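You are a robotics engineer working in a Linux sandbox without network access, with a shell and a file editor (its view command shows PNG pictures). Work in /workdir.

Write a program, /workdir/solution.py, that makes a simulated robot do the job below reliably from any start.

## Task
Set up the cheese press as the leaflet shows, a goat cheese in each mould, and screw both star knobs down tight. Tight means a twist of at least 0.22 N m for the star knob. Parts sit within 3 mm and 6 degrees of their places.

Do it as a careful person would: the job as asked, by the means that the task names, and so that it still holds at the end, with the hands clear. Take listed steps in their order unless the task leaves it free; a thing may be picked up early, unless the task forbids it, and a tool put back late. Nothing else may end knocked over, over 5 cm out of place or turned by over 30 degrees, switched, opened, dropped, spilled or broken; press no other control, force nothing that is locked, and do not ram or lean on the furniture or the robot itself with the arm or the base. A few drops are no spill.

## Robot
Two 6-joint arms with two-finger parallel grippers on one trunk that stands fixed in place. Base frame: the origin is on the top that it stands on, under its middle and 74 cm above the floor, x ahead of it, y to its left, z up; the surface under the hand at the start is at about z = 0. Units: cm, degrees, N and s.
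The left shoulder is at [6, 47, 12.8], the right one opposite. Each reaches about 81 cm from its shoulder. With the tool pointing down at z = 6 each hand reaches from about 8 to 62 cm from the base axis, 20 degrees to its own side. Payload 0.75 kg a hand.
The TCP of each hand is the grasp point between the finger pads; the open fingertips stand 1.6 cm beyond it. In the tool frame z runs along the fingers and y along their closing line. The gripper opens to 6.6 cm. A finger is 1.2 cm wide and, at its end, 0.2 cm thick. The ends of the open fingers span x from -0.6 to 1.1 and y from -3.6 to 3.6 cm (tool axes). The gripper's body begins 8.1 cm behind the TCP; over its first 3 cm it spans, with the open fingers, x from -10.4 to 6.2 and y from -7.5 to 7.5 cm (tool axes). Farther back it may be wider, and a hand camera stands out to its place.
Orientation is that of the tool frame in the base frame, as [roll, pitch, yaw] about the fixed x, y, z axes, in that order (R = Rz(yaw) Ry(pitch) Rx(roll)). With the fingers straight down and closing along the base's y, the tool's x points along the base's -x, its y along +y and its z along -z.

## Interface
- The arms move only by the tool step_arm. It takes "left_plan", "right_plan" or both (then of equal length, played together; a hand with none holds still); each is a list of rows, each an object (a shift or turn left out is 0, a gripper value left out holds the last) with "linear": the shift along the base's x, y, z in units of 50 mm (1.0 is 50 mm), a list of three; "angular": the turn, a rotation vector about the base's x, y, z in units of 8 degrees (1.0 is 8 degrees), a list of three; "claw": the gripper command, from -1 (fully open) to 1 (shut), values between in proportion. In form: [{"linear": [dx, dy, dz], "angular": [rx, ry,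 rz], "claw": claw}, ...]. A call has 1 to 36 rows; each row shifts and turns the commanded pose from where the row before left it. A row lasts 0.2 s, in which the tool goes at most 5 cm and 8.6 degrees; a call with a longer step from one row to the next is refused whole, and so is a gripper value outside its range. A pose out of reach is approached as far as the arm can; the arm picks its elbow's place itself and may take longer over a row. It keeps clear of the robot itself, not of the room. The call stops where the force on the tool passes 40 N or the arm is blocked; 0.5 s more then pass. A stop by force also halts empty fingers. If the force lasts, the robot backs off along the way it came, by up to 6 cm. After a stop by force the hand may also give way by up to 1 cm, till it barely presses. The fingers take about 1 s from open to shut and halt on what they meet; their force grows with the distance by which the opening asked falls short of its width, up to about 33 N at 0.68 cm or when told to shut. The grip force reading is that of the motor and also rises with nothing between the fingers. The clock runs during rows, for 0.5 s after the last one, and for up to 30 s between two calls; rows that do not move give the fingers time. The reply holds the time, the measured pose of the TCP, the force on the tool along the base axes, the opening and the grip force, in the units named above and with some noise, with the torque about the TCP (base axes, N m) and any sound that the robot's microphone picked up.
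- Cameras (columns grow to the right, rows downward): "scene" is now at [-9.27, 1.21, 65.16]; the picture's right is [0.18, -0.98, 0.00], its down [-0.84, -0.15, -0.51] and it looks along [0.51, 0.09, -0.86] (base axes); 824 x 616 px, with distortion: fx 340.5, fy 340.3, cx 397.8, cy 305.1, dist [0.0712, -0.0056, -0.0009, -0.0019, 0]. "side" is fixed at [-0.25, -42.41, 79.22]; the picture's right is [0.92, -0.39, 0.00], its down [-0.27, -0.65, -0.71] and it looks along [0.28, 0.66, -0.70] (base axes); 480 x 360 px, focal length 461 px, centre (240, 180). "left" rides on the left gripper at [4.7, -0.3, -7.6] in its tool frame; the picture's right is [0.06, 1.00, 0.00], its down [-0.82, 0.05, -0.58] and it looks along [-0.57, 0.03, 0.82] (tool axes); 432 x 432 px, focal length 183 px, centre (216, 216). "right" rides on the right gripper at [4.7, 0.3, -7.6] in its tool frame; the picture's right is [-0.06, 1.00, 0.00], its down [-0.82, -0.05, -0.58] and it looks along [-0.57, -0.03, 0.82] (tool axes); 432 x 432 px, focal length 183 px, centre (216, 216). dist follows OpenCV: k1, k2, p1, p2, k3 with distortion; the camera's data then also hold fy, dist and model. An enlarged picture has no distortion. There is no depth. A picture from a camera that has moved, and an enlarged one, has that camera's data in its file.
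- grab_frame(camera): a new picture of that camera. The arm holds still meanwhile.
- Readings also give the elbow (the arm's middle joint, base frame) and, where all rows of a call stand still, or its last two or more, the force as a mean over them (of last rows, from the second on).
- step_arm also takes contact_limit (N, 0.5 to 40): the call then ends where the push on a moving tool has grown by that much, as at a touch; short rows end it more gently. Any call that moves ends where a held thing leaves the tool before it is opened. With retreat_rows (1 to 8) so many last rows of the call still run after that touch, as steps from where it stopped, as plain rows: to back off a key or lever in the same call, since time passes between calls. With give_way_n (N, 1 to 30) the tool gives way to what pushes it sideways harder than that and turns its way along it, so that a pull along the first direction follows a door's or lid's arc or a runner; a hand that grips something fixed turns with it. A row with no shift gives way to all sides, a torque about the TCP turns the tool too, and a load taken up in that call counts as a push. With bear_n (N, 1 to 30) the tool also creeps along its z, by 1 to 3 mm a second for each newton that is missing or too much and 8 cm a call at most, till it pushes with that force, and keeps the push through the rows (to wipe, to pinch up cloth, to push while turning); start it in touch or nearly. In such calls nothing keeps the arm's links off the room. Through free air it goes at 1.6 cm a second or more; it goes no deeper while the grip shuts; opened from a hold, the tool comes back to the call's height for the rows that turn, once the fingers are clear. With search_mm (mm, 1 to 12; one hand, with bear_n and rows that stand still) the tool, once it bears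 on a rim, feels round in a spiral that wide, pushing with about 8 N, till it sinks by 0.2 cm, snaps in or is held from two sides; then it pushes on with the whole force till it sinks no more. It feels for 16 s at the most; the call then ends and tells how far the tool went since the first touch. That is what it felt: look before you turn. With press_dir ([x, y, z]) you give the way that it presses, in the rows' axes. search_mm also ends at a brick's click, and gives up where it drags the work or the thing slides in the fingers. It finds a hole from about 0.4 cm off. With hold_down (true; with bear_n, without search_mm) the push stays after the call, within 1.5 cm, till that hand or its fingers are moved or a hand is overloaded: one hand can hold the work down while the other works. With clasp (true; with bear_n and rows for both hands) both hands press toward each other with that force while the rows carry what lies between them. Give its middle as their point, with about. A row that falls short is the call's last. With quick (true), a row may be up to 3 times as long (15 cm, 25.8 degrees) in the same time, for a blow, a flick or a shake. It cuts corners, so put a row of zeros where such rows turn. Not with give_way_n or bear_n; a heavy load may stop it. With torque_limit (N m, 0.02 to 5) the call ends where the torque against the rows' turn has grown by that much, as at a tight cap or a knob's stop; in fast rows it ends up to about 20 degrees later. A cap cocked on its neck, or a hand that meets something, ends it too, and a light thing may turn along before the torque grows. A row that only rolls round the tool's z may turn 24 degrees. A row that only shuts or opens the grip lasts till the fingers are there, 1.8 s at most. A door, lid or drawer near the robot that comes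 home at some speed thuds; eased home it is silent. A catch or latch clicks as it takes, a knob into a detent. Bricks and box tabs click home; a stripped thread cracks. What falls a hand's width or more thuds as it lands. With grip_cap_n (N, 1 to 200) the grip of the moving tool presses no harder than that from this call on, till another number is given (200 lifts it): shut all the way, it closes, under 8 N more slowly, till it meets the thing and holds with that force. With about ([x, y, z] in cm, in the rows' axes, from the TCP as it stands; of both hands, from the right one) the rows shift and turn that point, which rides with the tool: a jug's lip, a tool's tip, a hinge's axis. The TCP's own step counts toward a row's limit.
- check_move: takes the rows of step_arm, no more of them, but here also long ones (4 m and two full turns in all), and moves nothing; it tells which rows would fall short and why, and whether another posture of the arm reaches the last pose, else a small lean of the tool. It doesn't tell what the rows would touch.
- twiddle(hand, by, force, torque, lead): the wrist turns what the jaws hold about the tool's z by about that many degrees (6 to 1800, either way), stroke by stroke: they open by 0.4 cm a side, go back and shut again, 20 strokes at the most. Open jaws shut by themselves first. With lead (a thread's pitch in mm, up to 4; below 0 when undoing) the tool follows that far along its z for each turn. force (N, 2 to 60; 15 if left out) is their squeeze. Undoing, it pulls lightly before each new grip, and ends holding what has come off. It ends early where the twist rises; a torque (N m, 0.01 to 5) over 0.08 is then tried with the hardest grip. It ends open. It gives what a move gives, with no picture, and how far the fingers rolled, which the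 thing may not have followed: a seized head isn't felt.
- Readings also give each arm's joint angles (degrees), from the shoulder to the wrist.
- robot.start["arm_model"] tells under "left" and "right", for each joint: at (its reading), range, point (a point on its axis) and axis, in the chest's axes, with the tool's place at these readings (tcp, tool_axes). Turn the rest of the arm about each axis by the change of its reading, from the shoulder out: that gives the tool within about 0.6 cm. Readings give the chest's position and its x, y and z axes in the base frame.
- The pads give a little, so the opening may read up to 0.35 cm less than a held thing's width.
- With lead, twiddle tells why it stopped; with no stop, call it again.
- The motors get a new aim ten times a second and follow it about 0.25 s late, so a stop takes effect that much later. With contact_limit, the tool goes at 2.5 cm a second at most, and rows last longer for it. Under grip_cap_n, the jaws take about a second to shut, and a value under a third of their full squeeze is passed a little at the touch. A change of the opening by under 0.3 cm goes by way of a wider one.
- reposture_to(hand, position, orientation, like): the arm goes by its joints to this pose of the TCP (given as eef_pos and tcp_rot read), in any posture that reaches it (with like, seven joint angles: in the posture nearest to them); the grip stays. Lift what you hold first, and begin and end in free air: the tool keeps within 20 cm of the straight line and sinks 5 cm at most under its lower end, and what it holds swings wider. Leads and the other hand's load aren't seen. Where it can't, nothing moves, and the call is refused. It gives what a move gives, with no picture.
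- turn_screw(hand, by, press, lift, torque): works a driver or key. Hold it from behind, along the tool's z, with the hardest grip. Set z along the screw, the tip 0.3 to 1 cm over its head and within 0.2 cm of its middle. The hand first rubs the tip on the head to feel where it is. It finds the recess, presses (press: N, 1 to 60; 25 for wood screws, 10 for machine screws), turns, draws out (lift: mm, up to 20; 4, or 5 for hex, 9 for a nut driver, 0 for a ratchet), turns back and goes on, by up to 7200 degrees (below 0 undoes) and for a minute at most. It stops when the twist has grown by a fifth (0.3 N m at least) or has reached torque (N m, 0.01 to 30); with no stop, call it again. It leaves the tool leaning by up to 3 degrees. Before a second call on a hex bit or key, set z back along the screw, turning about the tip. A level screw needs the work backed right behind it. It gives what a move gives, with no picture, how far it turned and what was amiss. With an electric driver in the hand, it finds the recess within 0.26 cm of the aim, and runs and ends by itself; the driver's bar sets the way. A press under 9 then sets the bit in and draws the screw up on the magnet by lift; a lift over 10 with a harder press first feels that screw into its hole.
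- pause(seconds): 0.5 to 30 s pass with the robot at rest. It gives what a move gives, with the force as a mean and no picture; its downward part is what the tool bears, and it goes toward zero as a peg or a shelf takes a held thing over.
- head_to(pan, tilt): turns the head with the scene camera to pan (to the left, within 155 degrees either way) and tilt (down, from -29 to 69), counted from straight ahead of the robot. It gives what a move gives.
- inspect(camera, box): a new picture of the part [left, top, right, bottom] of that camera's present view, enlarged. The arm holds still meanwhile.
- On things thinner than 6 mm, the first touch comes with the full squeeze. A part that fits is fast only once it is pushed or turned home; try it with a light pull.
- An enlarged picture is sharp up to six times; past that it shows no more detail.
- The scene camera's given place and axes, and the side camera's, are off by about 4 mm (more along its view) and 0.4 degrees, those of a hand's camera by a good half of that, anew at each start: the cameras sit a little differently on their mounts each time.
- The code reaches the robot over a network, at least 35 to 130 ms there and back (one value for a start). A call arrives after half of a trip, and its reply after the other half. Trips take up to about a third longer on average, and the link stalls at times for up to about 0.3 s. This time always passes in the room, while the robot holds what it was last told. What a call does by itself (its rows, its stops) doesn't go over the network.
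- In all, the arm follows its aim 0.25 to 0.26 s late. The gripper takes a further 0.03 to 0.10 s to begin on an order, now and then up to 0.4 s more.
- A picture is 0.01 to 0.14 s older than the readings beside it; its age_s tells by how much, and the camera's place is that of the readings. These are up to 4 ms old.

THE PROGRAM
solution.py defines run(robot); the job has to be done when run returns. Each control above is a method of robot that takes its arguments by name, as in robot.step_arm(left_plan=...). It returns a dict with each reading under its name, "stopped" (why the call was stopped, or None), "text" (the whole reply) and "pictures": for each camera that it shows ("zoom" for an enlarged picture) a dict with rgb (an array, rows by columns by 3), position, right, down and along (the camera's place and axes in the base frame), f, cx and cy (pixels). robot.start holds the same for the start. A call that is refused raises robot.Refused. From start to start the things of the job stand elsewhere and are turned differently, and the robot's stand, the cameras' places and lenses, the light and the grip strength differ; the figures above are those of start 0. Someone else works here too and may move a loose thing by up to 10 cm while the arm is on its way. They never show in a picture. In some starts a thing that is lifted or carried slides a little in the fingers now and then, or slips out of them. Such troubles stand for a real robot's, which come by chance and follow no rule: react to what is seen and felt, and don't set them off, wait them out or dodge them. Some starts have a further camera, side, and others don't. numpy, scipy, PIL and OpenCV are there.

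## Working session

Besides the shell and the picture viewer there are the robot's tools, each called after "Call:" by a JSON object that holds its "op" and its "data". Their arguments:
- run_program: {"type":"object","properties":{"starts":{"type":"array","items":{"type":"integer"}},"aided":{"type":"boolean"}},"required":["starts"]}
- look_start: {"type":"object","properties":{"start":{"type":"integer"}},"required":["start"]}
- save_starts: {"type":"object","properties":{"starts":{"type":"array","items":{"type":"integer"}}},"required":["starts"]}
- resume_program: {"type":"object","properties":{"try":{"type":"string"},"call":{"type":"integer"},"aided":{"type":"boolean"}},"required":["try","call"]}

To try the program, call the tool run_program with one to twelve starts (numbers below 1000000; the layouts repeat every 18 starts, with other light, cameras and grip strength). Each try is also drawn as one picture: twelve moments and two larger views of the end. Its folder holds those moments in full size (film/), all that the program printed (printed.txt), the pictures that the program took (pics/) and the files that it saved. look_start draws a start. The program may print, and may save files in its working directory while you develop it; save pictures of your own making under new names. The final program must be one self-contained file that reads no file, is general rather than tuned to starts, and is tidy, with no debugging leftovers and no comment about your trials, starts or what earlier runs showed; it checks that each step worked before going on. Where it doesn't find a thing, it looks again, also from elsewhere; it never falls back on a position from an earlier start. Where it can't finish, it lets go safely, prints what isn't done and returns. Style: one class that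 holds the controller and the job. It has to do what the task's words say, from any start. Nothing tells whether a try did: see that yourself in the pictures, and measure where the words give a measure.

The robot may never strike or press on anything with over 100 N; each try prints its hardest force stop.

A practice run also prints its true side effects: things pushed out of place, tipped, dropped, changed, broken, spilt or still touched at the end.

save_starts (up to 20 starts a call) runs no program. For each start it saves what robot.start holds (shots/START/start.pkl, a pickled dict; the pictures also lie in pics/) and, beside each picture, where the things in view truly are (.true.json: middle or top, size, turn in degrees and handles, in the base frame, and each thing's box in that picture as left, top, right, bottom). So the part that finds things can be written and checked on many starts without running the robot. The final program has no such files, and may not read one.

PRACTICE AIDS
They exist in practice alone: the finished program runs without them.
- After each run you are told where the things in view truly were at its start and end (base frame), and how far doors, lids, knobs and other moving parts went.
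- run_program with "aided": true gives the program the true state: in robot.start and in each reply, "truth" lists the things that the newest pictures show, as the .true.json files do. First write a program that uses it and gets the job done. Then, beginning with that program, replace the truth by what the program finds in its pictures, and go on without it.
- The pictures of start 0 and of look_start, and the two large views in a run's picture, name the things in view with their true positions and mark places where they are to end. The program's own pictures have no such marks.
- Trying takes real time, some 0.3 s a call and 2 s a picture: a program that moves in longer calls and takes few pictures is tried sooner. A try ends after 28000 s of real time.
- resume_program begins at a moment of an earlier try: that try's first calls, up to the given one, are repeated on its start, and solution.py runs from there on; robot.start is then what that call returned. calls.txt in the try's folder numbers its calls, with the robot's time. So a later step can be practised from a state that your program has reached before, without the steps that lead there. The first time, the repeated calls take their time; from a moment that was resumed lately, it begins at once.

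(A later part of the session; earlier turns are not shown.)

```bash
cd /workdir; sed -n 760,1063p src/c_job.py
```

```text
        return (put(arm.held.T, foot) - put(goal, foot))[:, 2].max()

    def line_up(self, arm, slot, turn, grip):
        """Looks at a slot from just above it; at a rod from a little aside, so that the held part doesn't hide its top."""
        kind, on_rod = slot.kind, slot.on and slot.kind in ON_ROD
        place = over_seat(slot, turn, slot.mouth + 2) @ pose((2, 0, 0)) if on_rod else over_seat(slot, turn, slot.mouth + 3.3)
        self.steer(arm, place @ arm.grip, 0.4 if on_rod else 0.2 if kind in LONG else 0.12)
        self.look(arm, aim=None if kind in LONG else put(seat_of(slot), (0, 0, slot.mouth + (0 if on_rod else 1.5))))
        if not slot.on:
            return
        if norm(gap(grip, arm.grip)[3:]) > 7 or (kind == 'knob' and askew(arm.grip)):
            raise Mishap(f'the {kind} has turned in the fingers')
        if kind in LONG:
            self.look_from_head(arm)
            self.steer(arm, over_seat(slot, turn, slot.mouth + 0.7) @ arm.grip, 0.15)
            self.look_from_head(arm)
        elif share_found(self.press_parts()) < 0.35:
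            raise Mishap('the press is not where it was')
        elif on_rod:
            self.steer(arm, over_seat(slot, turn, slot.mouth + 1.4) @ arm.grip, 0.3)

    def put_down(self, arm, slot):
        """Brings the held part over the slot and lowers it in; a knob stays over its rod.

        A part that is held up at the mouth is lined up anew. Further in, as at the end of a rod's thread, it first hops.
        """
        kind, grip, level = slot.kind, arm.grip, slot.mouth
        cost, facing = self.stance_at(arm, slot, grip)
        if cost == np.inf:
            raise Mishap(f'there is no room to set the {kind} down')
        turn = inv(seat_of(slot)) @ facing
        self.travel(arm, over_seat(slot, turn, slot.mouth + 3.5) @ arm.grip)
        self.look(arm)
        for k, offer in enumerate(OFFERS):
            if level == slot.mouth:
                self.line_up(arm, slot, turn, grip)
            if slot.on and kind == 'knob':
                return
            self.steer(arm, over_seat(slot, turn, level + 0.35, offer) @ arm.grip, 0.05 if level == slot.mouth else 0.08)
            z, pace, left = level + 1.6, 0.25, 0
            while left <= 0.33 and z > drop_for(slot, arm.grip) + 0.15:
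                z = max(z - 2.4, drop_for(slot, arm.grip))
                left, pace = self.sink(arm, over_seat(slot, turn, z, offer), pace), 0.6
                self.log('  sunk' if left <= 0.33 else '  BLOCKED', kind, offer, 'z %.1f left %.2f' % (z, left))  # DBG
            level = z + left
            if left <= 0.33 or not slot.on or level < min(slot.mouth - 0.5, drop_for(slot, arm.grip) + 0.9):
                return
            if level > slot.mouth - 0.5 or k % 3 == 2:
                self.rise(arm, 2.2 + max(slot.mouth - level, 0))
                level = slot.mouth
        raise Mishap(f'the {kind} did not go into its place')

    def release(self, arm, slot):
        """Lets go of the held part in a slot, and checks that it sits there."""
        part, seat = arm.held, seat_of(slot)
        arm.held, part.state, part.checked = None, 'stray', False
        self.set_gape(arm, gape_for(part.kind))
        if tilt_of(part.T) < 60:
            part.T = upright(part.T, (*part.T[:2, 3], seat[2, 3]))
        top = seat[2, 3] + max(height(part.kind), slot.mouth)
        self.rise(arm, top + 2.8 - fingertips(true_pose(arm), part.kind)[:, 2].min())
        self.examine(arm, part)
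        if part.state == 'stray':
            raise Mishap(f'the {part.kind} does not sit in its place')

    def lay_aside(self, arm):
        """Sets the held part on a free spot of the table."""
        spots = self.free_spots(arm.held.kind, [arm], arm.held.T[:3, 3])
        ways = [(*self.stance_at(arm, spot, arm.grip), spot) for spot in spots]
        if not ways:
            raise Mishap(f'there is no room to set the {arm.held.kind} down')
        _, (_, facing, spot) = min(enumerate(ways), key=lambda pair: pair[1][0] + 0.3 * pair[0])
        self.log('lay aside', spot.kind, spot.T[:2, 3], ['%.1f' % way[0] for way in ways])  # DBG
        try:
            self.put_down(arm, spot)
        except Mishap:
            self.tries.append(facing @ arm.grip)
            raise
        self.release(arm, spot)

    def slide_free(self, part):
        """Presses the shut fingertips on a part that is hemmed in or on edge, and draws it free."""
        arm, tool, step = self.way_out(part)
        self.ready(arm)
        self.set_gape(arm, 0)
        self.travel(arm, shifted(tool, (0, 0, 5)))
        before = middle_of(part)
        self.look(arm, part)
        if part.score > 0.5:
            tool = shifted(tool, middle_of(part) - before + (0, 0, 0.3))
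            self.steer(arm, shifted(tool, (0, 0, 3)), 0.15)
            if self.lower(arm, tool, 0.6) < 0.6:
                self.step(arm, [{}] * 6 + [{'linear': (step / 5 / 14).tolist()}] * 14, bear_n=4, press_dir=[0, 0, -1])
            self.log('  slid', true_pose(arm)[:3, 3] - tool[:3, 3], self.robot.last[arm.name + '_contact_force'])  # DBG
            self.rise(arm, 5)
        self.forget(part)
        self.survey()

    def carry(self, way):
        """Takes a part to a slot or a free spot; a knob is started on its thread."""
        self.ready(way.arm)
        way.part.T = way.facing
        self.pick(way.arm, way.part, way.grip)
        self.trouble(way)  # DBG
        self.put_down(way.arm, way.slot)
        if way.slot.on and way.slot.kind == 'knob':
            self.start_thread(way.arm, way.slot)
        else:
            self.release(way.arm, way.slot)

    def make_room(self, kind):
        """Helps with a part that no hand can take: by a second look, by clearing a neighbour away or by drawing it free."""
        part = min((p for p in self.parts if p.kind == kind and p.state != 'set'), key=lambda p: p.state != 'stray')
        part.checked = False
        self.dead_ends += 1
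        if kind not in LONG:
            if self.dead_ends % 2:
                raise Mishap(f'no {kind} can be brought to its place')
            near = {beside(part, p.T[:3, 3])[0].min(): p for p in self.parts if p.state == 'loose' and p.kind in GRIPS}
            for other in (near[far] for far in sorted(near) if far < 5.5 and near[far] is not part):
                for spot in itertools.islice(self.free_spots(other.kind, self.arms, other.T[:3, 3]), 3):
                    way = self.choose([other], spot)
                    if way.cost < 8:
                        self.log('clear', other.kind, other.T[:2, 3], spot.T[:2, 3])  # DBG
                        self.carry(way)
                        self.dead_ends = 1
                        return
        self.slide_free(part)

    def fill(self, slot):
        """Does the next move toward filling the slot."""
        if self.glimpsed(slot.kind) or self.missing()[slot.kind]:
            self.seek(slot.kind)
            return
        if slot.kind in ON_ROD:
            self.track_press(self.press_views(ROD_TOP))
        way = self.plan(slot)
        if way.cost == np.inf:
            self.make_room(slot.kind)
            return
        self.carry(way)
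        if way.slot.on and slot.kind == 'bar':
            self.survey()

    # ------------------------------------------------------------ the knobs

    def roll(self, arm, end, pace=23, **options):
        """Rolls the wrist toward the end of its clockwise (1) or anticlockwise (-1) sweep; tells whether it went freely."""
        axis = chain(arm, arm.q + arm.lead - play_of(arm, arm.q)[1])[1][5]
        by = -np.sign(axis[2]) * end * SWEEP - arm.q[5]
        n = int(abs(by) / pace) + 1
        before = true_pose(arm)  # DBG
        free = self.step(arm, [{'angular': (axis * by / n / 8).tolist()}] * min(n, 36), **options)
        self.log('    roll', arm.name, 'by %.0f to %.1f' % (by, arm.q[5]), (true_pose(arm) - before)[:3, 3], true_pose(arm)[:3, 2], self.robot.last[arm.name + '_contact_force'], self.robot.last[arm.name + '_torque'], arm.opening)  # DBG
        return free

    def knob_grip(self, arm, knob):
        """The hand's pose on the knob that is nearest to its present one."""
        facing = yaw_of(true_pose(arm) @ inv(grip_of('knob', 0)))
        return pose(knob.T[:3, 3], (0, 0, facing + wrap(yaw_of(knob.T) - facing, 60))) @ grip_of('knob', 0)

    def screw(self, arm, slot, knob, pace):
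        """Turns the knob in the fingers by one sweep of the wrist, or till it is tight; tells whether it went freely."""
        start, yaw = arm.q[5], yaw_of(knob.T)
        free = self.roll(arm, 1, pace, torque_limit=TIGHT)
        angle = abs(arm.q[5] - start)
        slot.turns += angle / 360
        slot.T[2, 3] = ROD_TOP - min(slot.turns, 7) * PITCH
        knob.T = pose((*knob.T[:2, 3], slot.T[2, 3]), (0, 0, yaw - angle))
        return free

    def take_knob(self, arm, slot):
        """Grips a knob on its rod."""
        self.steer(arm, self.knob_grip(arm, slot.part), 0.1)
        if not self.grab(arm, 'knob', 33):
            if arm.opening < 2:
                self.forget(slot.part)
                slot.part, slot.turns, slot.stops, slot.T[2, 3] = None, 0.0, 0, ROD_TOP
            raise Mishap('the fingers did not close on the knob')

    def wind_back(self, arm, knob):
        """Opens the fingers around a knob, rolls back for the next sweep and looks where the knob is."""
        self.set_gape(arm, gape_for('knob'))
        self.roll(arm, -0.8)
        self.look(arm, knob, middle_of(knob))

    def find_thread(self, arm, slot):
        """Touches the rod with the held knob at place after place, till it sinks in and stays down as it is turned."""
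        knob, heights, rim = arm.held, [], ROD_TOP + 0.2
        facing = upright(knob.T, (*seat_of(slot)[:2, 3], 0))
        for far, angle in PROBES:
            goal = shifted(facing, put(pose(turn=(0, 0, yaw_of(facing) + angle)), (far, 0, rim))) @ arm.grip
            self.steer(arm, shifted(goal, (0, 0, 0.4)), 0.05)
            self.lower(arm, shifted(goal, (0, 0, -0.7)), 0.2)
            heights.append(knob.T[2, 3])
            self.log('  probe', arm.name, far, angle, put(inv(facing), knob.T[:3, 3]) - (0, 0, ROD_TOP), 'rim %.2f' % (rim - ROD_TOP))  # DBG
            if len(heights) > 1 and heights[-1] < rim - 0.17:
                free = self.roll(arm, 1, 12, torque_limit=TIGHT)
                self.look_in_hand(arm, middle_of(knob))
                self.log('  turned', free, 'depth %.2f' % (rim - knob.T[2, 3]))  # DBG
                if free and knob.T[2, 3] < rim - 0.2:
                    return
                self.roll(arm, -1)
            rim = np.median(heights[-3:])
            self.rise(arm, rim + 0.4 - knob.T[2, 3])
        raise Mishap('the knob does not take the thread')

    def start_thread(self, arm, slot):
        """Screws the held knob on till the thread holds it."""
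        knob = arm.held
        self.find_thread(arm, slot)
        knob.T = upright(knob.T, seat_of(slot)[:3, 3] - (0, 0, PITCH))
        arm.held, knob.state, slot.part, slot.turns = None, 'set', knob, 1.8 * SWEEP / 360
        self.wind_back(arm, knob)
        self.take_knob(arm, slot)
        self.screw(arm, slot, knob, 23)
        self.wind_back(arm, knob)
        self.rise(arm, 3)

    def tighten(self):
        """Screws both knobs down by turns. Each hand holds its knob while the other turns, so the press stays put."""
        pairs = list(zip(self.arms, sorted(self.slots[-2:], key=lambda slot: -seat_of(slot)[1, 3])))
        for arm, slot in pairs:
            knob = slot.part
            facing = pose(knob.T[:3, 3], (0, 0, straight_yaw(arm, knob.T[:3, 3]) + 0.8 * SWEEP))
            self.travel(arm, shifted(facing @ grip_of('knob', 0), (0, 0, 3)))
            self.wind_back(arm, knob)
            self.steer(arm, shifted(self.knob_grip(arm, knob), (0, 0, 2)), 0.1)
        while any(slot.stops < 2 for _, slot in pairs):
            self.checkpoint('tighten')  # DBG
            for arm, slot in pairs:
                self.take_knob(arm, slot)
            for arm, slot in pairs:
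                if slot.stops < 2:
                    free = self.screw(arm, slot, slot.part, 3 if slot.stops else 12 if slot.turns > 4.7 else 23)
                    slot.stops = 0 if free or slot.turns < 5 else slot.stops + 1
                    self.log('  knob', arm.name, 'turns %.2f' % slot.turns, slot.stops)  # DBG
                    if slot.turns > 12 or not (free or slot.stops):
                        raise Mishap('a knob does not come tight')
            for arm, _ in pairs:
                self.set_gape(arm, gape_for('knob'))
            for arm, slot in pairs:
                if any(slot.stops < 2 for _, slot in pairs):
                    self.wind_back(arm, slot.part)

    # ------------------------------------------------------------ the whole

    def get_clear(self):
        """Lets go of what is gripped but not carried, and lifts the hands straight off their work."""
        self.note(self.robot.pause(seconds=2))
        for arm in self.arms:
            if arm.shut and not arm.held:
                self.set_gape(arm, arm.opening + 1.4)
        for arm in self.arms:
            if norm(true_pose(arm)[:3, 3] - PARK[arm.name]) > 4:
                self.rise(arm, np.clip(ROD_TOP + 5 - true_pose(arm)[2, 3], 3, 7))

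    def advance(self, troubled):
        """Does the next piece of the job; after a mishap, it first empties the hands and takes stock."""
        if troubled:
            self.withdraw()
        if not self.parts:
            self.find_press()
        elif troubled:
            self.survey()
        self.checkpoint((self.open_slots() or [Record(kind='tighten')])[0].kind)  # DBG
        if self.open_slots():
            self.fill(self.open_slots()[0])
        else:
            self.tighten()

    def withdraw(self):
        """Sets down what a hand still holds, and takes both hands clear."""
        self.get_clear()
        for arm in self.arms:
            if arm.held:
                self.lay_aside(arm)
        for arm in self.arms:
            self.park(arm)

    def attempt(self, action, *arguments):
        """Tells whether an action went through without a mishap."""
        try:
            action(*arguments)
        except (Mishap, self.robot.Refused) as mishap:
            self.log('MISHAP', mishap)  # DBG
            print(f'Trouble: {mishap}.')
            return False
        return True

    def work(self):
        fewest, idle, fine = np.inf, 0, True
        while self.left_to_do() and idle < PATIENCE:
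            fine = self.attempt(self.advance, not fine)
            idle = 0 if len(self.left_to_do()) < fewest else idle + 1
            fewest = min(fewest, len(self.left_to_do()))
        if not any(self.attempt(self.withdraw) for _ in range(3)):
            print('Not done: the hands are not clear.')
        for item in self.left_to_do():
            print(f'Not done: {item}.')


def run(robot):
    CheesePress(robot).work()
```

```bash
cd /workdir; cat src/b_arm.py; cat src/z_dev.py; cat t50.py; cat t54.py
```

```text
# ---------------------------------------------------------------- the arms

JOINTS = [0, 1, 3, 4, 5, 6]
# How far an arm may differ from its readings: the joints' zeros, the sag of three joints, the arm's place and lean,
# and last a shift and turn of the tool that hold only near its present pose.
ARM_SPREAD = np.r_[[2.0, 2.0, 2.5, 3.5, 3.5, 3.5], [0.7, 1.5, 0.7], [0.5, 0.5, 0.4, 0.3, 0.3], [0.17] * 3, [0.35] * 3]


def new_arm(name, model, chest):
    axes = np.array(model['axis'], float)[JOINTS]
    tool = pose(model['tcp'])
    tool[:3, :3] = Rotation.from_matrix(np.array(model['tool_axes']).T).as_matrix()
    points = np.array(model['point'], float)[JOINTS]
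    limits = np.array(model['range'], float)[JOINTS] + (3, -3)
    limits[[2, 4], 0] = 26, 18
    return Record(name=name, axes=axes / np.linalg.norm(axes, axis=1, keepdims=True), points=points, chest=pose(chest),
                  tool=tool, at=np.array(model['at'], float)[JOINTS], limits=limits, shoulder=points[1] + chest,
                  wrist=put(inv(tool), points[4]), errors=np.zeros(len(ARM_SPREAD)),
                  doubt=np.diag(ARM_SPREAD ** 2), seen=tool, lead=np.zeros(6), mount=None, calibrated=False,
                  shut=False, held=None, grip=None)


def chain(arm, q):
    """The tool's pose as it is read at these joint angles, and each joint's axis and place."""
    T, axes, points = arm.chest, [], []
    for axis, point, angle in zip(arm.axes, arm.points, q - arm.at):
        axes.append(T[:3, :3] @ axis)
        points.append(T[:3, :3] @ point + T[:3, 3])
        step = pose(turn=axis * angle)
        step[:3, 3] = point - step[:3, :3] @ point
        T = T @ step
    return T @ arm.tool, np.array(axes), np.array(points)


def loads(arm, q):
    """How heavily the arm's weight bears on each joint."""
    T, axes, points = chain(arm, q)
    levers = np.array([points[0], points[2] + points[4] - points[1], points[4], T[:3, 3], T[:3, 3], points[5]]) - points
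    return (levers[:, 0] * axes[:, 1] - levers[:, 1] * axes[:, 0]) / 30


def true_pose(arm, q=None, errors=None):
    """Where the tool truly is, now or at these joint readings."""
    q, e = arm.q if q is None else q, arm.errors if errors is None else errors
    T, _, points = chain(arm, q + e[:6] + loads(arm, q) * (0, e[6], e[7], 0, e[8], 0))
    return moved(moved(T, np.r_[e[9:14], 0], points[0]), e[14:])


def expect(arm, mount):
    """The pose of a thing that rides on the tool, how it depends on the arm's errors, and its covariance."""
    tool = true_pose(arm)
    fade = np.r_[np.ones(14), np.full(6, 0.95 * np.exp(-norm(gap(arm.seen, tool) / np.repeat((20, 90), 3))))]
    arm.doubt = arm.doubt * np.outer(fade, fade) + np.diag(ARM_SPREAD ** 2 * (1.0001 - fade ** 2))
    arm.errors = arm.errors * fade
    arm.seen, T = tool, true_pose(arm) @ mount
    H = np.stack([gap(T, true_pose(arm, errors=arm.errors + 0.01 * e) @ mount) * 100 for e in np.eye(len(fade))], 1)
    return Record(T=T, H=H, doubt=H @ arm.doubt @ H.T, mount=mount)


def learn(arm, expected, seen, doubt):
    """Updates the arm's errors from the pose in which such a thing was seen, and the covariance that is left."""
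    gain = arm.doubt @ expected.H.T @ inv(expected.doubt)
    arm.errors = arm.errors + gain @ gap(expected.T, seen)
    arm.doubt = arm.doubt - gain @ (expected.doubt - doubt) @ gain.T
    arm.seen = seen @ inv(expected.mount)
    for _ in range(2):
        arm.errors[14:] += gap(true_pose(arm), arm.seen)


def joints_for(arm, goal, q, as_read=False):
    """The joint readings, near q, that bring the tool to the goal; None where it is out of reach."""
    q = np.array(q, float)
    for _ in range(14):
        T, axes, points = chain(arm, q)
        miss = gap(T if as_read else true_pose(arm, q), goal)
        if norm(miss[:3]) < 0.003 and norm(miss[3:]) < 0.015:
            return q
        J = np.c_[np.radians(np.cross(axes, T[:3, 3] - points)), axes].T
        step = np.linalg.solve(J.T @ J + 1e-5 * np.eye(6), J.T @ miss)
        q = q + step * min(1, 30 / np.abs(step).max())
        if not as_read:
            q = np.clip(q, *arm.limits.T)
    return None


def facing_down(place, yaw):
    return pose(place, (0, 0, yaw)) @ pose(turn=(0, 180, 0))


def posture_for(arm, goal):
    """A first guess at the joint angles for a pose with the fingers pointing down."""
    way = put(goal, arm.wrist) - arm.shoulder
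    heading = np.degrees(np.arctan2(way[1], way[0]))
    return np.array([heading * arm.axes[0, 2], 10, 80, 0, 90, wrap(yaw_of(goal) - heading - 180) * -arm.axes[0, 2]])


def posture_at(arm, goal):
    """The joint readings for a pose with the fingers pointing more or less down; None where it is out of reach."""
    return joints_for(arm, goal, posture_for(arm, goal))


def straight_yaw(arm, place):
    """The yaw of a part at this place that the hand faces with its wrist not rolled."""
    way = place - arm.shoulder
    yaw = np.degrees(np.arctan2(way[1], way[0]))
    q = posture_at(arm, facing_down(place + (0, 0, 4), yaw))
    return yaw if q is None else yaw + q[5] * arm.axes[0, 2]


def strain(arm, tool, rise):
    """How awkward a pose is: for the stretch that it takes above it, the wrist's roll and the arm's own turret."""
    wrist = put(tool, arm.wrist) - arm.shoulder
    stretch, roll = norm(wrist + (0, 0, rise)), abs(posture_for(arm, tool)[5])
    tip = norm((tool[:3, 3] - arm.shoulder)[:2])
    room = min(tip - 12.4, 0.63 * tip + 0.37 * norm(wrist[:2]) - 13.7) - 0.07 * min(roll, 60)
    return (max(stretch - 52, 0) / 4) ** 2 + 99 * (stretch > 60) + (roll / 110) ** 4 + 3 * max(1.5 - room, 0) ** 2


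def play_of(arm, q):
    """By how much each joint trails its command through friction, and how far the arm's weight takes it beyond."""
    lever = norm((chain(arm, q)[0][:3, 3] - arm.shoulder)[:2])
    return np.array([0.12, 0.017 * lever, 0.4, 0.09, 0.15, 0.07]), loads(arm, q) * (0, 0.5, 0.43, 1.25, 1.15, 0)


def forearm(arm, q):
    """Points along the underside of the forearm."""
    points = chain(arm, q)[2]
    return (np.linspace(points[4], points[2], 12)[:8, None] + [(-2, 0, -3), (2, 0, -3), (0, -2, -3), (0, 2, -3)]).reshape(-1, 3)


# ---------------------------------------------------------------- the hand and the room that it needs

TIP, PAD_X, LENS = 1.55, 0.3, (4.7, 0, -7.6)
# Cross-sections of a finger in the tool frame: z, least and greatest x, thickness.
FINGER = np.array([(-7.4, -2.3, 2.9, 2.6), (-5.5, -2.3, 2.9, 2.6), (-3.4, -1.2, 2.7, 1.9), (-1.0, -0.7, 1.7, 1.1),
                   (TIP, -0.25, 0.9, 0.22)])


def slab(x0, x1, y, front, back):
    """Points on the front and back of a box in the tool frame."""
    return [(u, v, z) for z, pitch in ((front, 1), (back, 2.5)) for u in np.linspace(x0, x1, int((x1 - x0) / pitch) + 2)
            for v in np.linspace(-y, y, int(2 * y / pitch) + 2)]


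BODY = np.array(slab(-3.3, 3.3, 3.9, -7.4, -11) + slab(-2.45, 2.45, 7.4, -7.4, -11) + slab(3.4, 6.3, 0.99, -6.6, -9)
                + slab(-11.2, -3.3, 2.45, -9.3, -15) + slab(-2.9, 2.9, 2.9, -15, -20))


def finger_points(opening, side, z):
    x0, x1, thick = (np.interp(z, FINGER[:, 0], column) for column in FINGER[:, 1:].T)
    return np.vstack([np.c_[x, side * (opening / 2 + y), z] for x in (x0, (x0 + x1) / 2, x1) for y in (0 * thick, thick)])


def hand_points(opening):
    z = np.linspace(FINGER[0, 0], TIP, 12)
    return np.vstack([BODY, finger_points(opening, -1, z), finger_points(opening, 1, z)])


def mask_hand(view, opening):
    """Marks what the fingers and their rail cover in a view whose world is the tool's frame."""
    rail = np.array([(-6, y, z) for z in (-5.6, -7.3) for y in (-15, 15)])
    cover(view, [rail] + [finger_points(opening, side, FINGER[1:, 0]) for side in (-1, 1)])


def mask_arm(view, arm):
    """Marks what an arm covers."""
    joints, cube = chain(arm, arm.q)[2][[1, 2, 4]], np.array(list(itertools.product((-3, 3), repeat=3)))
    links = [np.vstack([a + cube, b + cube]) for a, b in zip(joints, joints[1:])]
    cover(view, links + [put(true_pose(arm), hand_points(arm.opening))])


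def clearances(points, parts):
    """For each solid of the parts and each set of points, how far they are apart. Height above counts threefold."""
    rows = [np.full(len(points), np.inf)]
    for part in parts:
        gaps, tops = beside(part, points)
        room = np.hypot(np.maximum(gaps, 0), 3 * np.maximum(points[..., 2] - tops[:, None, None], 0)).min(2)
        rows.append(room.min(0) if part.kind == 'leaflet' else room)
    return np.vstack(rows)


def lifts(points, parts, margin):
    """By how much each set of points has to rise to pass over the table and the parts."""
    need = 1.0 - points[..., 2]
    for part in parts:
        gaps, tops = beside(part, points)
        need = np.maximum(need, np.where(gaps < margin, tops[:, None, None] + 1.4 - points[..., 2], 0).max(0))
    return np.maximum(need.max(1), 0)


def arch(heights):
    """The lowest curve without dips that lies over these heights."""
    n = len(heights)
    curve = np.array(heights, float)
    for i in range(n):
        for j in range(i + 2, n):
            curve[i:j + 1] = np.maximum(curve[i:j + 1], np.linspace(heights[i], heights[j], j - i + 1))
    return curve


# For each kind: its width between the pads, and the heights above its foot of the fingertips and of the pinch.
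GRIPS = {'plate': (6.2, 0.5, 0.8), 'mould': (5.2, 3.2, 4.1), 'cheese': (4.3, 2.3, 3.0), 'follower': (1.7, 1.9, 2.8),
         'bar': (3.4, 0.25, 0.9), 'collar': (2.8, 0.12, 0.45), 'spring': (1.8, 1.6, 2.4), 'knob': (3.8, 1.0, 1.8)}
SQUEEZE = dict(plate=25, mould=14, cheese=5, follower=20, bar=33, collar=20, spring=14, knob=33)
# The tilt from which a part safely falls upright.
RIGHTS_FROM = dict(plate=0, mould=22, cheese=25, follower=35, bar=0, collar=40, spring=12, knob=8)


def fingertips(tool, kind):
    """The corners of the fingertips of a hand that is shut on a part."""
    return put(tool, [(x, y * GRIPS[kind][0] / 2, TIP) for x in FINGER[-1, 1:3] for y in (-1, 1)])


def back_of(part):
    """Where a fingertip that comes down over a part's middle meets it."""
    if part.kind == 'plate':
        return put(part.T, (0, 0, 0.42))
    column = middle_of(part) + np.outer(np.arange(0, 4, 0.05), (0, 0, 1))
    return column[hides(part, column[:-1], column[0] + (0, 0, 50), 0).sum()]


def gape_for(kind):
    return min(GRIPS[kind][0] + (0.9 if kind == 'bar' else 1.4), OPEN)


def grip_of(kind, lean, side=0):
    """The tool's pose in the frame of a part that it holds, leaning about the closing line and sideways."""
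    _, tips, pinch = GRIPS[kind]
    pad = 0 if kind == 'knob' else PAD_X + 0.4 * (lean > 0)
    T = pose((0, 0, pinch), (side, 0, 0)) @ pose(turn=(0, 180 + lean, 0)) @ pose((-pad, 0, pinch - tips - TIP))
    return shifted(T, (0, 0, tips - fingertips(T, kind)[:, 2].min()))


def waist_grip(kind, lean):
    """A slanting grip across the middle of a round part, with which the hand can tilt it."""
    waist = GRIPS[kind][2] if kind in ('follower', 'knob') else height(kind) / 2
    depth = min(GRIPS[kind][0] / 4, 0.9 if abs(lean) < 90 else height(kind) - waist)
    T = pose((0, 0, waist), (0, 180 + lean, 0)) @ pose((-PAD_X, 0, depth - TIP))
    return shifted(T, (0, 0, min(height(kind) - 0.1 - fingertips(T, kind)[:, 2].max(), 0) * (abs(lean) > 90)))


def grips_for(kind, on_table, tilt):
    """The grips that suit a part which is tilted that far, each with a cost."""
    leans = {'knob': (0, -10, -20) if on_table else (0,), 'bar': (0, -8, -16, -24, -32)}.get(kind, (0, -10, -20, -30, 15, 22))
    sides = (0, -5, 5, -9, 9) if kind == 'bar' else (0,)
    grips = [((lean / 15) ** 2 + (side / 10) ** 2, grip_of(kind, lean, side)) for lean in leans for side in sides]
    if tilt > 15 and on_table and kind not in LONG:
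        leans = (132, 138, 144) if tilt > 140 and kind not in REVERSIBLE else (42, 50, 58, 66, 78)
        grips += [(2, waist_grip(kind, way * lean)) for way in (-1, 1) for lean in leans]
    return grips


def tipped(kind, grip):
    """The pose in which a part is set on the table: on its edge, where the hand would else lean too far.

    A part that was taken upside down is first laid on its side.
    """
    lean = np.degrees(np.arctan2(-grip[0, 2], -grip[2, 2]))
    most = RIGHTS_FROM[kind] if abs(lean) < 110 else 98
    part = new_part(kind, pose(turn=(0, -np.clip(lean - np.clip(lean, -32, 32), -most, most), 0)))
    return shifted(part.T, (0, 0, -lowest(part)))


def askew(grip):
    """Whether a held part lies off the axis that the wrist rolls about."""
    return norm(grip[:2, 3]) > 0.3 or tilt_of(grip) < 174


# ---- development only
import pickle, glob, os, traceback, time
LOG = open('log.txt', 'w')
_print = print


def print(*a, **k):
    _print(*a, file=LOG, flush=True)


np.set_printoptions(precision=2, suppress=True, linewidth=200)


class Counter:
    def __init__(self, robot):
        self._r, self.n, self.last, self.start, self.Refused = robot, 0, robot.start, robot.start, robot.Refused
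        self.truth = {}

    def __getattr__(self, name):
        f = getattr(self._r, name)

        def call(**kw):
            self.n += 1
            r = f(**kw)
            if 'clock' in r:
                self.last = r
            if name in ('twiddle',) or r.get('stopped') or 'ound' in r.get('text', ''):
                print('     <%d %s: %s>' % (self.n, name, ' | '.join(l for l in r['text'].split('\n') if not l.startswith(('left_', 'right_', 'chest', 'head', 'clock', 'left j', 'right j')))))
            if r.get('truth'):
                self.truth = r['truth']
            return r
        return call


def _log(self, *a):
    print('%4d %4.0f' % (self.robot.n, self.robot.last['clock']), *a, flush=True)


def _draw(self, views, parts):
    os.makedirs('ov', exist_ok=True)
    ims = []
    for view in views:
        im = np.clip((view.rgb / 255) ** 0.8 * 255, 0, 255).astype(np.uint8)
        im[view.free == 0] = im[view.free == 0] * 0.75
        for p in parts:
            l = outline(view, p, parts)
            if len(l.P):
                off, cl = nearest_edges(view, p.kind, l, 2)
                for (u, v), o, c in zip(l.uv, off, cl):
                    cv2.circle(im, (int(u * 16), int(v * 16)), 10, (0, 255, 0) if c > 0 and abs(o) < .9 else (255, 0, 255), -1, cv2.LINE_AA, 4)
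        ims.append(im)
    k = 0
    while os.path.exists('ov/%04d_%d.jpg' % (self.robot.n, k)):
        k += 1
    cv2.imwrite('ov/%04d_%d.jpg' % (self.robot.n, k), np.hstack(ims)[..., ::-1], [1, 90])
    pickle.dump(dict(views=[dict(T=v.T, f=v.f, centre=v.centre) for v in views], parts=[(p.kind, p.T, p.state) for p in parts], clock=self.robot.last['clock'], truth=self.robot.truth,
                     arms=[dict(vars(a)) for a in self.arms]), open('ov/%04d_%d.pkl' % (self.robot.n, k), 'wb'))


def _key(r):
    return '%.1f_%.2f_%.2f' % (r['clock'], r['left_eef_pos'][0], r['right_eef_pos'][0])


def _checkpoint(self, tag):
    self.note(self.robot.pause(seconds=0.5))
    os.makedirs('ck', exist_ok=True)
    pickle.dump((self.robot.n, self.robot.last['clock'], self.robot.last['left_eef_pos'] + self.robot.last['right_eef_pos'], {k: v for k, v in vars(self).items() if k not in ('robot', 'head') and not callable(v)}, self.head and (self.head.T, self.head.f, self.head.centre, self.head.free.shape)), open('ck/%04d.pkl' % self.robot.n, 'wb'))
    self.log('======== checkpoint', tag)
    if TEST.get('slide') and not COUNT.get('slid'):
        COUNT['slid'] = 1
        way_out = self.way_out
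        self.way_out = lambda part: (*way_out(part)[:2], np.array(TEST['slide'][1], float))
        part = [p for p in self.parts if p.kind == TEST['slide'][0]][0]
        try:
            self.slide_free(part)
        finally:
            del self.way_out
    if tag in (STOP_AT, TEST.get('stop')) or self.robot.last['clock'] > TEST.get('limit', 9e9):
        raise SystemExit


def _record(self, arm, *a):
    with open('plays.pkl', 'ab') as f:
        pickle.dump((self.robot.n, arm.name, *a, arm.q, play_of(arm, arm.q), arm.held and arm.held.kind, self.robot.last[arm.name + '_contact_force']), f)


TEST = TESTS.get(int(os.getcwd().split('start')[-1]) if 'start' in os.getcwd() else -1, {})
COUNT = {}


def _trouble(self, way):
    kind, arm = way.slot.kind, way.arm
    COUNT[kind] = COUNT.get(kind, 0) + 1
    for k, n, share in TEST.get('drops', []):
        if (k, n) == (kind, COUNT[kind]):
            cost, facing = self.stance_at(arm, way.slot, arm.grip)
            goal = shifted(facing, (0, 0, way.slot.mouth + 3.5)) @ arm.grip
            if isinstance(share, tuple) and len(share) == 5:
                Ts = [pose(share[:3], (0, 0, a)) @ inv(pose(turn=(0, 0, 0))) @ pose(turn=(0, s * share[4], 0)) for a in range(0, 360, 15) for s in (-1, 1)]
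                Ts = [(strain(arm, T @ arm.grip, 0), T) for T in Ts if posture_at(arm, T @ arm.grip) is not None]
                self.travel(arm, min(Ts, key=lambda x: x[0])[1] @ arm.grip)
            elif isinstance(share, tuple):
                B = self.slots[0].part.T
                B = B @ pose(turn=(0, 0, 180 * (B[0, 1] < 0)))
                T = B @ pose(share[:3], (0, 0, share[3]))
                T = min((T, T @ pose(turn=(0, 0, 180))), key=lambda T: norm(gap(T, arm.held.T)[3:]))
                self.travel(arm, shifted(T, (0, 0, 3)) @ arm.grip)
                self.steer(arm, T @ arm.grip, 0.3)
            else:
                path = self.route(arm, arm.q, posture_at(arm, goal)) or [arm.q]
                self.play(arm, path[:max(1, int(share * len(path)))])
            self.log('DROP', kind, arm.held.T[:3, 3])
            self.robot.step_arm(**{arm.name + '_plan': [{'claw': -1}]})
            self.step(arm, [{'claw': 1}])


CheesePress.record, CheesePress.trouble = _record, _trouble
CheesePress.log, CheesePress.draw, CheesePress.checkpoint = _log, _draw, _checkpoint


def run(robot):
    robot = Counter(robot)
    job = CheesePress(robot)
    if TEST.get('only'):
        job.slots = [s for s in job.slots if s.kind in ('base', TEST['only'])]
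    if TEST.get('only') == 'follower':
        for k, s in zip((1, 0, -1), job.slots[1:]):
            s.on, s.T, s.mouth = job.slots[0], pose((k * 6.6, 0, BASE_TOP)), 0.7
    if TEST.get('only') == 'bar':
        def release(arm, slot):
            if slot.on:
                raise SystemExit
            CheesePress.release(job, arm, slot)
        job.release = release
    if TEST.get('block'):
        def plan(slot):
            if any(p.kind == TEST['block'] and p.state == 'stray' for p in job.parts) and not COUNT.get('freed'):
                return Record(cost=np.inf)
            return CheesePress.plan(job, slot)

        def slide_free(part):
            COUNT['freed'] = 1
            CheesePress.slide_free(job, part)
        job.plan, job.slide_free = plan, slide_free
    try:
        if robot.start['clock'] > 0:
            here = np.array(robot.start['left_eef_pos'] + robot.start['right_eef_pos'])
            cks = [pickle.load(open(f, 'rb')) for f in sorted(glob.glob('/workdir/runs/*/ck/*.pkl'))]
            n, _, _, state, head = min((c for c in cks if len(c) == 5), key=lambda c: abs(c[1] - robot.start['clock']) * .1 + np.abs(here - c[2]).sum())
            vars(job).update(state)
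            job.head = Record(T=head[0], f=head[1], centre=head[2], free=np.ones(head[3], np.uint8))
            robot.n = n
            job.note(robot.start)
        job.work()
    except SystemExit:
        pass
    except Exception:
        print(traceback.format_exc())
    print('END', robot.n, robot.last['clock'])
import re,sys,numpy as np
np.set_printoptions(precision=2,suppress=True,linewidth=200)
from collections import defaultdict
A=defaultdict(list)
for l in open(sys.argv[1]):
    s=l.split()[0]
    P=[(m[0].strip().split()[-1],np.array(eval(m[1])),float(m[2])) for m in re.findall(r'([a-z ]+) middle (\[[^]]*\]), turned (-?[\d.]+)',l)]
    # base frame from the base, the bar and what sits on the rods
    rod=[p for k,p,_ in P if k in('collar','spring')]
    L=np.mean([p[:2] for p in rod if p[1]>P[0][1][1]],0);R=np.mean([p[:2] for p in rod if p[1]<P[0][1][1]],0)
    u=(L-R)/np.linalg.norm(L-R);v=np.array([u[1],-u[0]])
    c=np.mean([P[0][1][:2],P[0][1][:2],(L+R)/2,[p for k,p,_ in P if k=='bar'][0][:2]],0)
    out=[];loc={}
    for kind in('plate','mould','cheese','follower'):
        for k,p,_ in P:
            if k==kind:
                a=np.array([(p[:2]-c)@u,(p[:2]-c)@v]);i=int(round(a[0]/6.6));a[0]-=6.6*i;loc[kind,i]=a
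                A[kind,i].append(a)
                if kind!='plate':
                    par=loc['plate',0] if kind=='mould' else loc['mould',i]
                    A[kind+'-parent',i].append(a-par)
    print(s,' '.join('%s %s'%(k[:3],' '.join('%.2f'%np.linalg.norm(loc[k,i]) for i in(1,0,-1) if (k,i) in loc)) for k in('plate','mould','cheese','follower')))
for k,v in sorted(A.items()): v=np.array(v);print(k,'mean',v.mean(0),'sd',v.std(0),'max %.2f'%np.linalg.norm(v,axis=1).max())
from t51 import *
rows=[]
for d in sorted(glob.glob('runs/02[246]_start*')):
    st={}
    for f in sorted(glob.glob(d+'/ck/*.pkl')):
        c=pickle.load(open(f,'rb')); S=c[3]['slots']
        if len(S)<20: break
        n=sum(bool(s.part) for s in S)
        if n in (2,5,8,11,12) and n not in st:
            B=inv(S[0].part.T); st[n]=[put(B,s.part.T[:3,3])[:2]*(-1,1)+(s.T[0,3]*(1 if (B@S[1].part.T)[0,0]>0 else -1),0) for s in S[1:5] if s.part]
    if all(n in st for n in (2,5,8,11)):
        rows.append(st)
        print(d[5:],'plate',*[st[n][0] for n in (2,5,8,11)],'| mould mid',*[st[n][2] for n in (5,8,11)])
P=np.array([[r[n][0] for n in (2,5,8,11)] for r in rows]);M=np.array([[r[n][k] for n in (5,8,11)] for r in rows for k in (1,2,3)])
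print('plate mean',P.mean(0).tolist(),'\nsd',P.std(0),'\nchange',np.diff(P,axis=1).std(0))
print('mould mean',M.mean(0),'\nsd',M.std(0),'\nchange',np.diff(M,axis=1).std(0))
```

```bash
cd /workdir; ls; ls start0 start0/pics; ls shots | head -30; ls shots/0 shots/0/pics 2>/dev/null; cat shots/0/pics/*scene*.true.json | head -c 5000
```

```text
bench.py
build.py
crop.py
dbg.py
e1.py
e2.py
e3.py
e4.py
e60.py
e61.py
e62.py
e63.py
e64.py
e65.py
e66.py
e67.py
e68.py
ed1.py
ed2.py
ed3.py
end028.txt
exp1.py
exp2.py
final_028.py
kin.py
ld.py
log.txt
m0.txt
m16.txt
m3.txt
m5.txt
meas.pkl
meas.py
mock
mock.py
mon.txt
mont.py
ov.py
ovs.py
p_fric.py
p_fric2.py
pics
pnp.pkl
pnp.py
pr.sh
rp.py
runb.sh
runs
shots
solution.py
src
src_017
src_018
src_020
src_021
src_022
src_024
src_026
src_027
src_028
start0
sub.py
t1.py
t10.py
t11.py
t12.pkl
t12.py
t13.py
t14.pkl
t14.py
t15.py
t16.py
t17.py
t18.py
t19.py
t2.py
t20.py
t21.py
t22.py
t23.py
t24.py
t25.py
t26.py
t27.py
t28.py
t29.py
t3.pkl
t3.py
t30.py
t31.py
t32.py
t33.py
t34.py
t35.py
t36.py
t36.txt
t37.py
t38.py
t39.py
t4.py
t40.py
t41.py
t42.py
t43.py
t44.py
t45.py
t46.py
t47.py
t48.py
t49.py
t5.py
t50.py
t51.pkl
t51.py
t52.py
t53.py
t54.py
t6.py
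t7.py
t8.pkl
t8.py
t9.py
tests.py
vis0.py
start0:
pics

start0/pics:
000_left.json
000_left.png
000_right.json
000_right.png
000_scene.json
000_scene.png
000_side.json
000_side.png
0
1
10
100
101
102
103
104
105
106
107
108
109
11
110
111
112
113
114
115
116
117
12
13
14
15
16
17
2
3
shots/0:
pics
start.pkl

shots/0/pics:
000_left.json
000_left.png
000_left.true.json
000_right.json
000_right.png
000_right.true.json
000_scene.json
000_scene.png
000_scene.true.json
000_side.json
000_side.png
000_side.true.json
{"time_s": 0.0, "things": [{"name": "press base", "centre": [19.7, 5.5, 9.4], "size": [32.0, 11.0, 18.7], "yaw": -80.0, "tilt": 0, "foot_top_z": [0.0, 18.7], "box": [316, 297, 488, 372]}, {"name": "drain plate", "centre": [34.2, -1.7, 1.5], "size": [22.0, 6.2, 3.0], "yaw": -90.0, "tilt": 0, "foot_top_z": [0.0, 3.0], "box": [393, 275, 495, 314]}, {"name": "cheese mould", "centre": [10.8, 29.2, 2.8], "size": [5.2, 5.2, 5.6], "yaw": -74.0, "tilt": 0, "foot_top_z": [0.0, 5.6], "box": [252, 345, 290, 382]}, {"name": "goat cheese", "centre": [22.7, 36.7, 3.1], "size": [4.3, 4.3, 3.8], "yaw": -92.0, "tilt": 0, "foot_top_z": [1.2, 5.0], "box": [244, 292, 271, 318]}, {"name": "follower", "centre": [20.2, 46.2, 2.0], "size": [4.4, 4.4, 4.0], "yaw": -99.0, "tilt": 0, "foot_top_z": [0.0, 4.0], "box": [202, 302, 226, 324]}, {"name": "cheese mould", "centre": [28.9, 26.7, 2.8], "size": [5.2, 5.2, 5.6], "yaw": -84.0, "tilt": 0, "foot_top_z": [0.0, 5.6], "box": [298, 271, 328, 305]}, {"name": "goat cheese", "centre": [30.7, 36.4, 3.1], "size": [4.3, 4.3, 3.8], "yaw": -92.0, "tilt": 0, "foot_top_z": [1.2, 5.0], "box": [260, 262, 285, 287]}, {"name": "follower", "centre": [27.7, 45.9, 2.0], "size": [4.4, 4.4, 4.0], "yaw": -78.0, "tilt": 0, "foot_top_z": [0.0, 4.0], "box": [220, 273, 242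, 295]}, {"name": "cheese mould", "centre": [36.3, 24.9, 2.8], "size": [5.2, 5.2, 5.6], "yaw": -91.0, "tilt": 0, "foot_top_z": [0.0, 5.6], "box": [316, 246, 344, 279]}, {"name": "goat cheese", "centre": [38.7, 36.2, 3.1], "size": [4.3, 4.3, 3.8], "yaw": -92.0, "tilt": 0, "foot_top_z": [1.2, 5.0], "box": [274, 235, 298, 260]}, {"name": "follower", "centre": [38.7, 47.2, 2.0], "size": [4.4, 4.4, 4.0], "yaw": -85.0, "tilt": 0, "foot_top_z": [0.0, 4.0], "box": [234, 235, 255, 256]}, {"name": "press bar", "centre": [46.3, 4.5, 0.8], "size": [31.0, 3.4, 1.6], "yaw": -92.0, "tilt": 0, "foot_top_z": [0.0, 1.6], "box": [360, 231, 488, 266]}, {"name": "spring collar", "centre": [38.2, -16.7, 0.4], "size": [2.8, 2.8, 0.8], "yaw": -108.0, "tilt": 0, "foot_top_z": [0.0, 0.8], "box": [504, 283, 517, 295]}, {"name": "spring collar", "centre": [40.7, 4.0, 0.4], "size": [2.8, 2.8, 0.8], "yaw": -96.0, "tilt": 0, "foot_top_z": [0.0, 0.8], "box": [416, 262, 428, 273]}, {"name": "spring", "centre": [37.2, 16.7, 1.8], "size": [1.9, 1.9, 3.6], "yaw": -79.0, "tilt": 0, "foot_top_z": [0.0, 3.6], "box": [362, 261, 371, 275]}, {"name": "spring collar", "centre": [40.9, -1.1, 0.4], "size": [2.8, 2.8, 0.8], "yaw": -99.0, "tilt": 0, "foot_top_z": [0.0, 0.8], "box": [437, 265, 450, 276]}]}
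```

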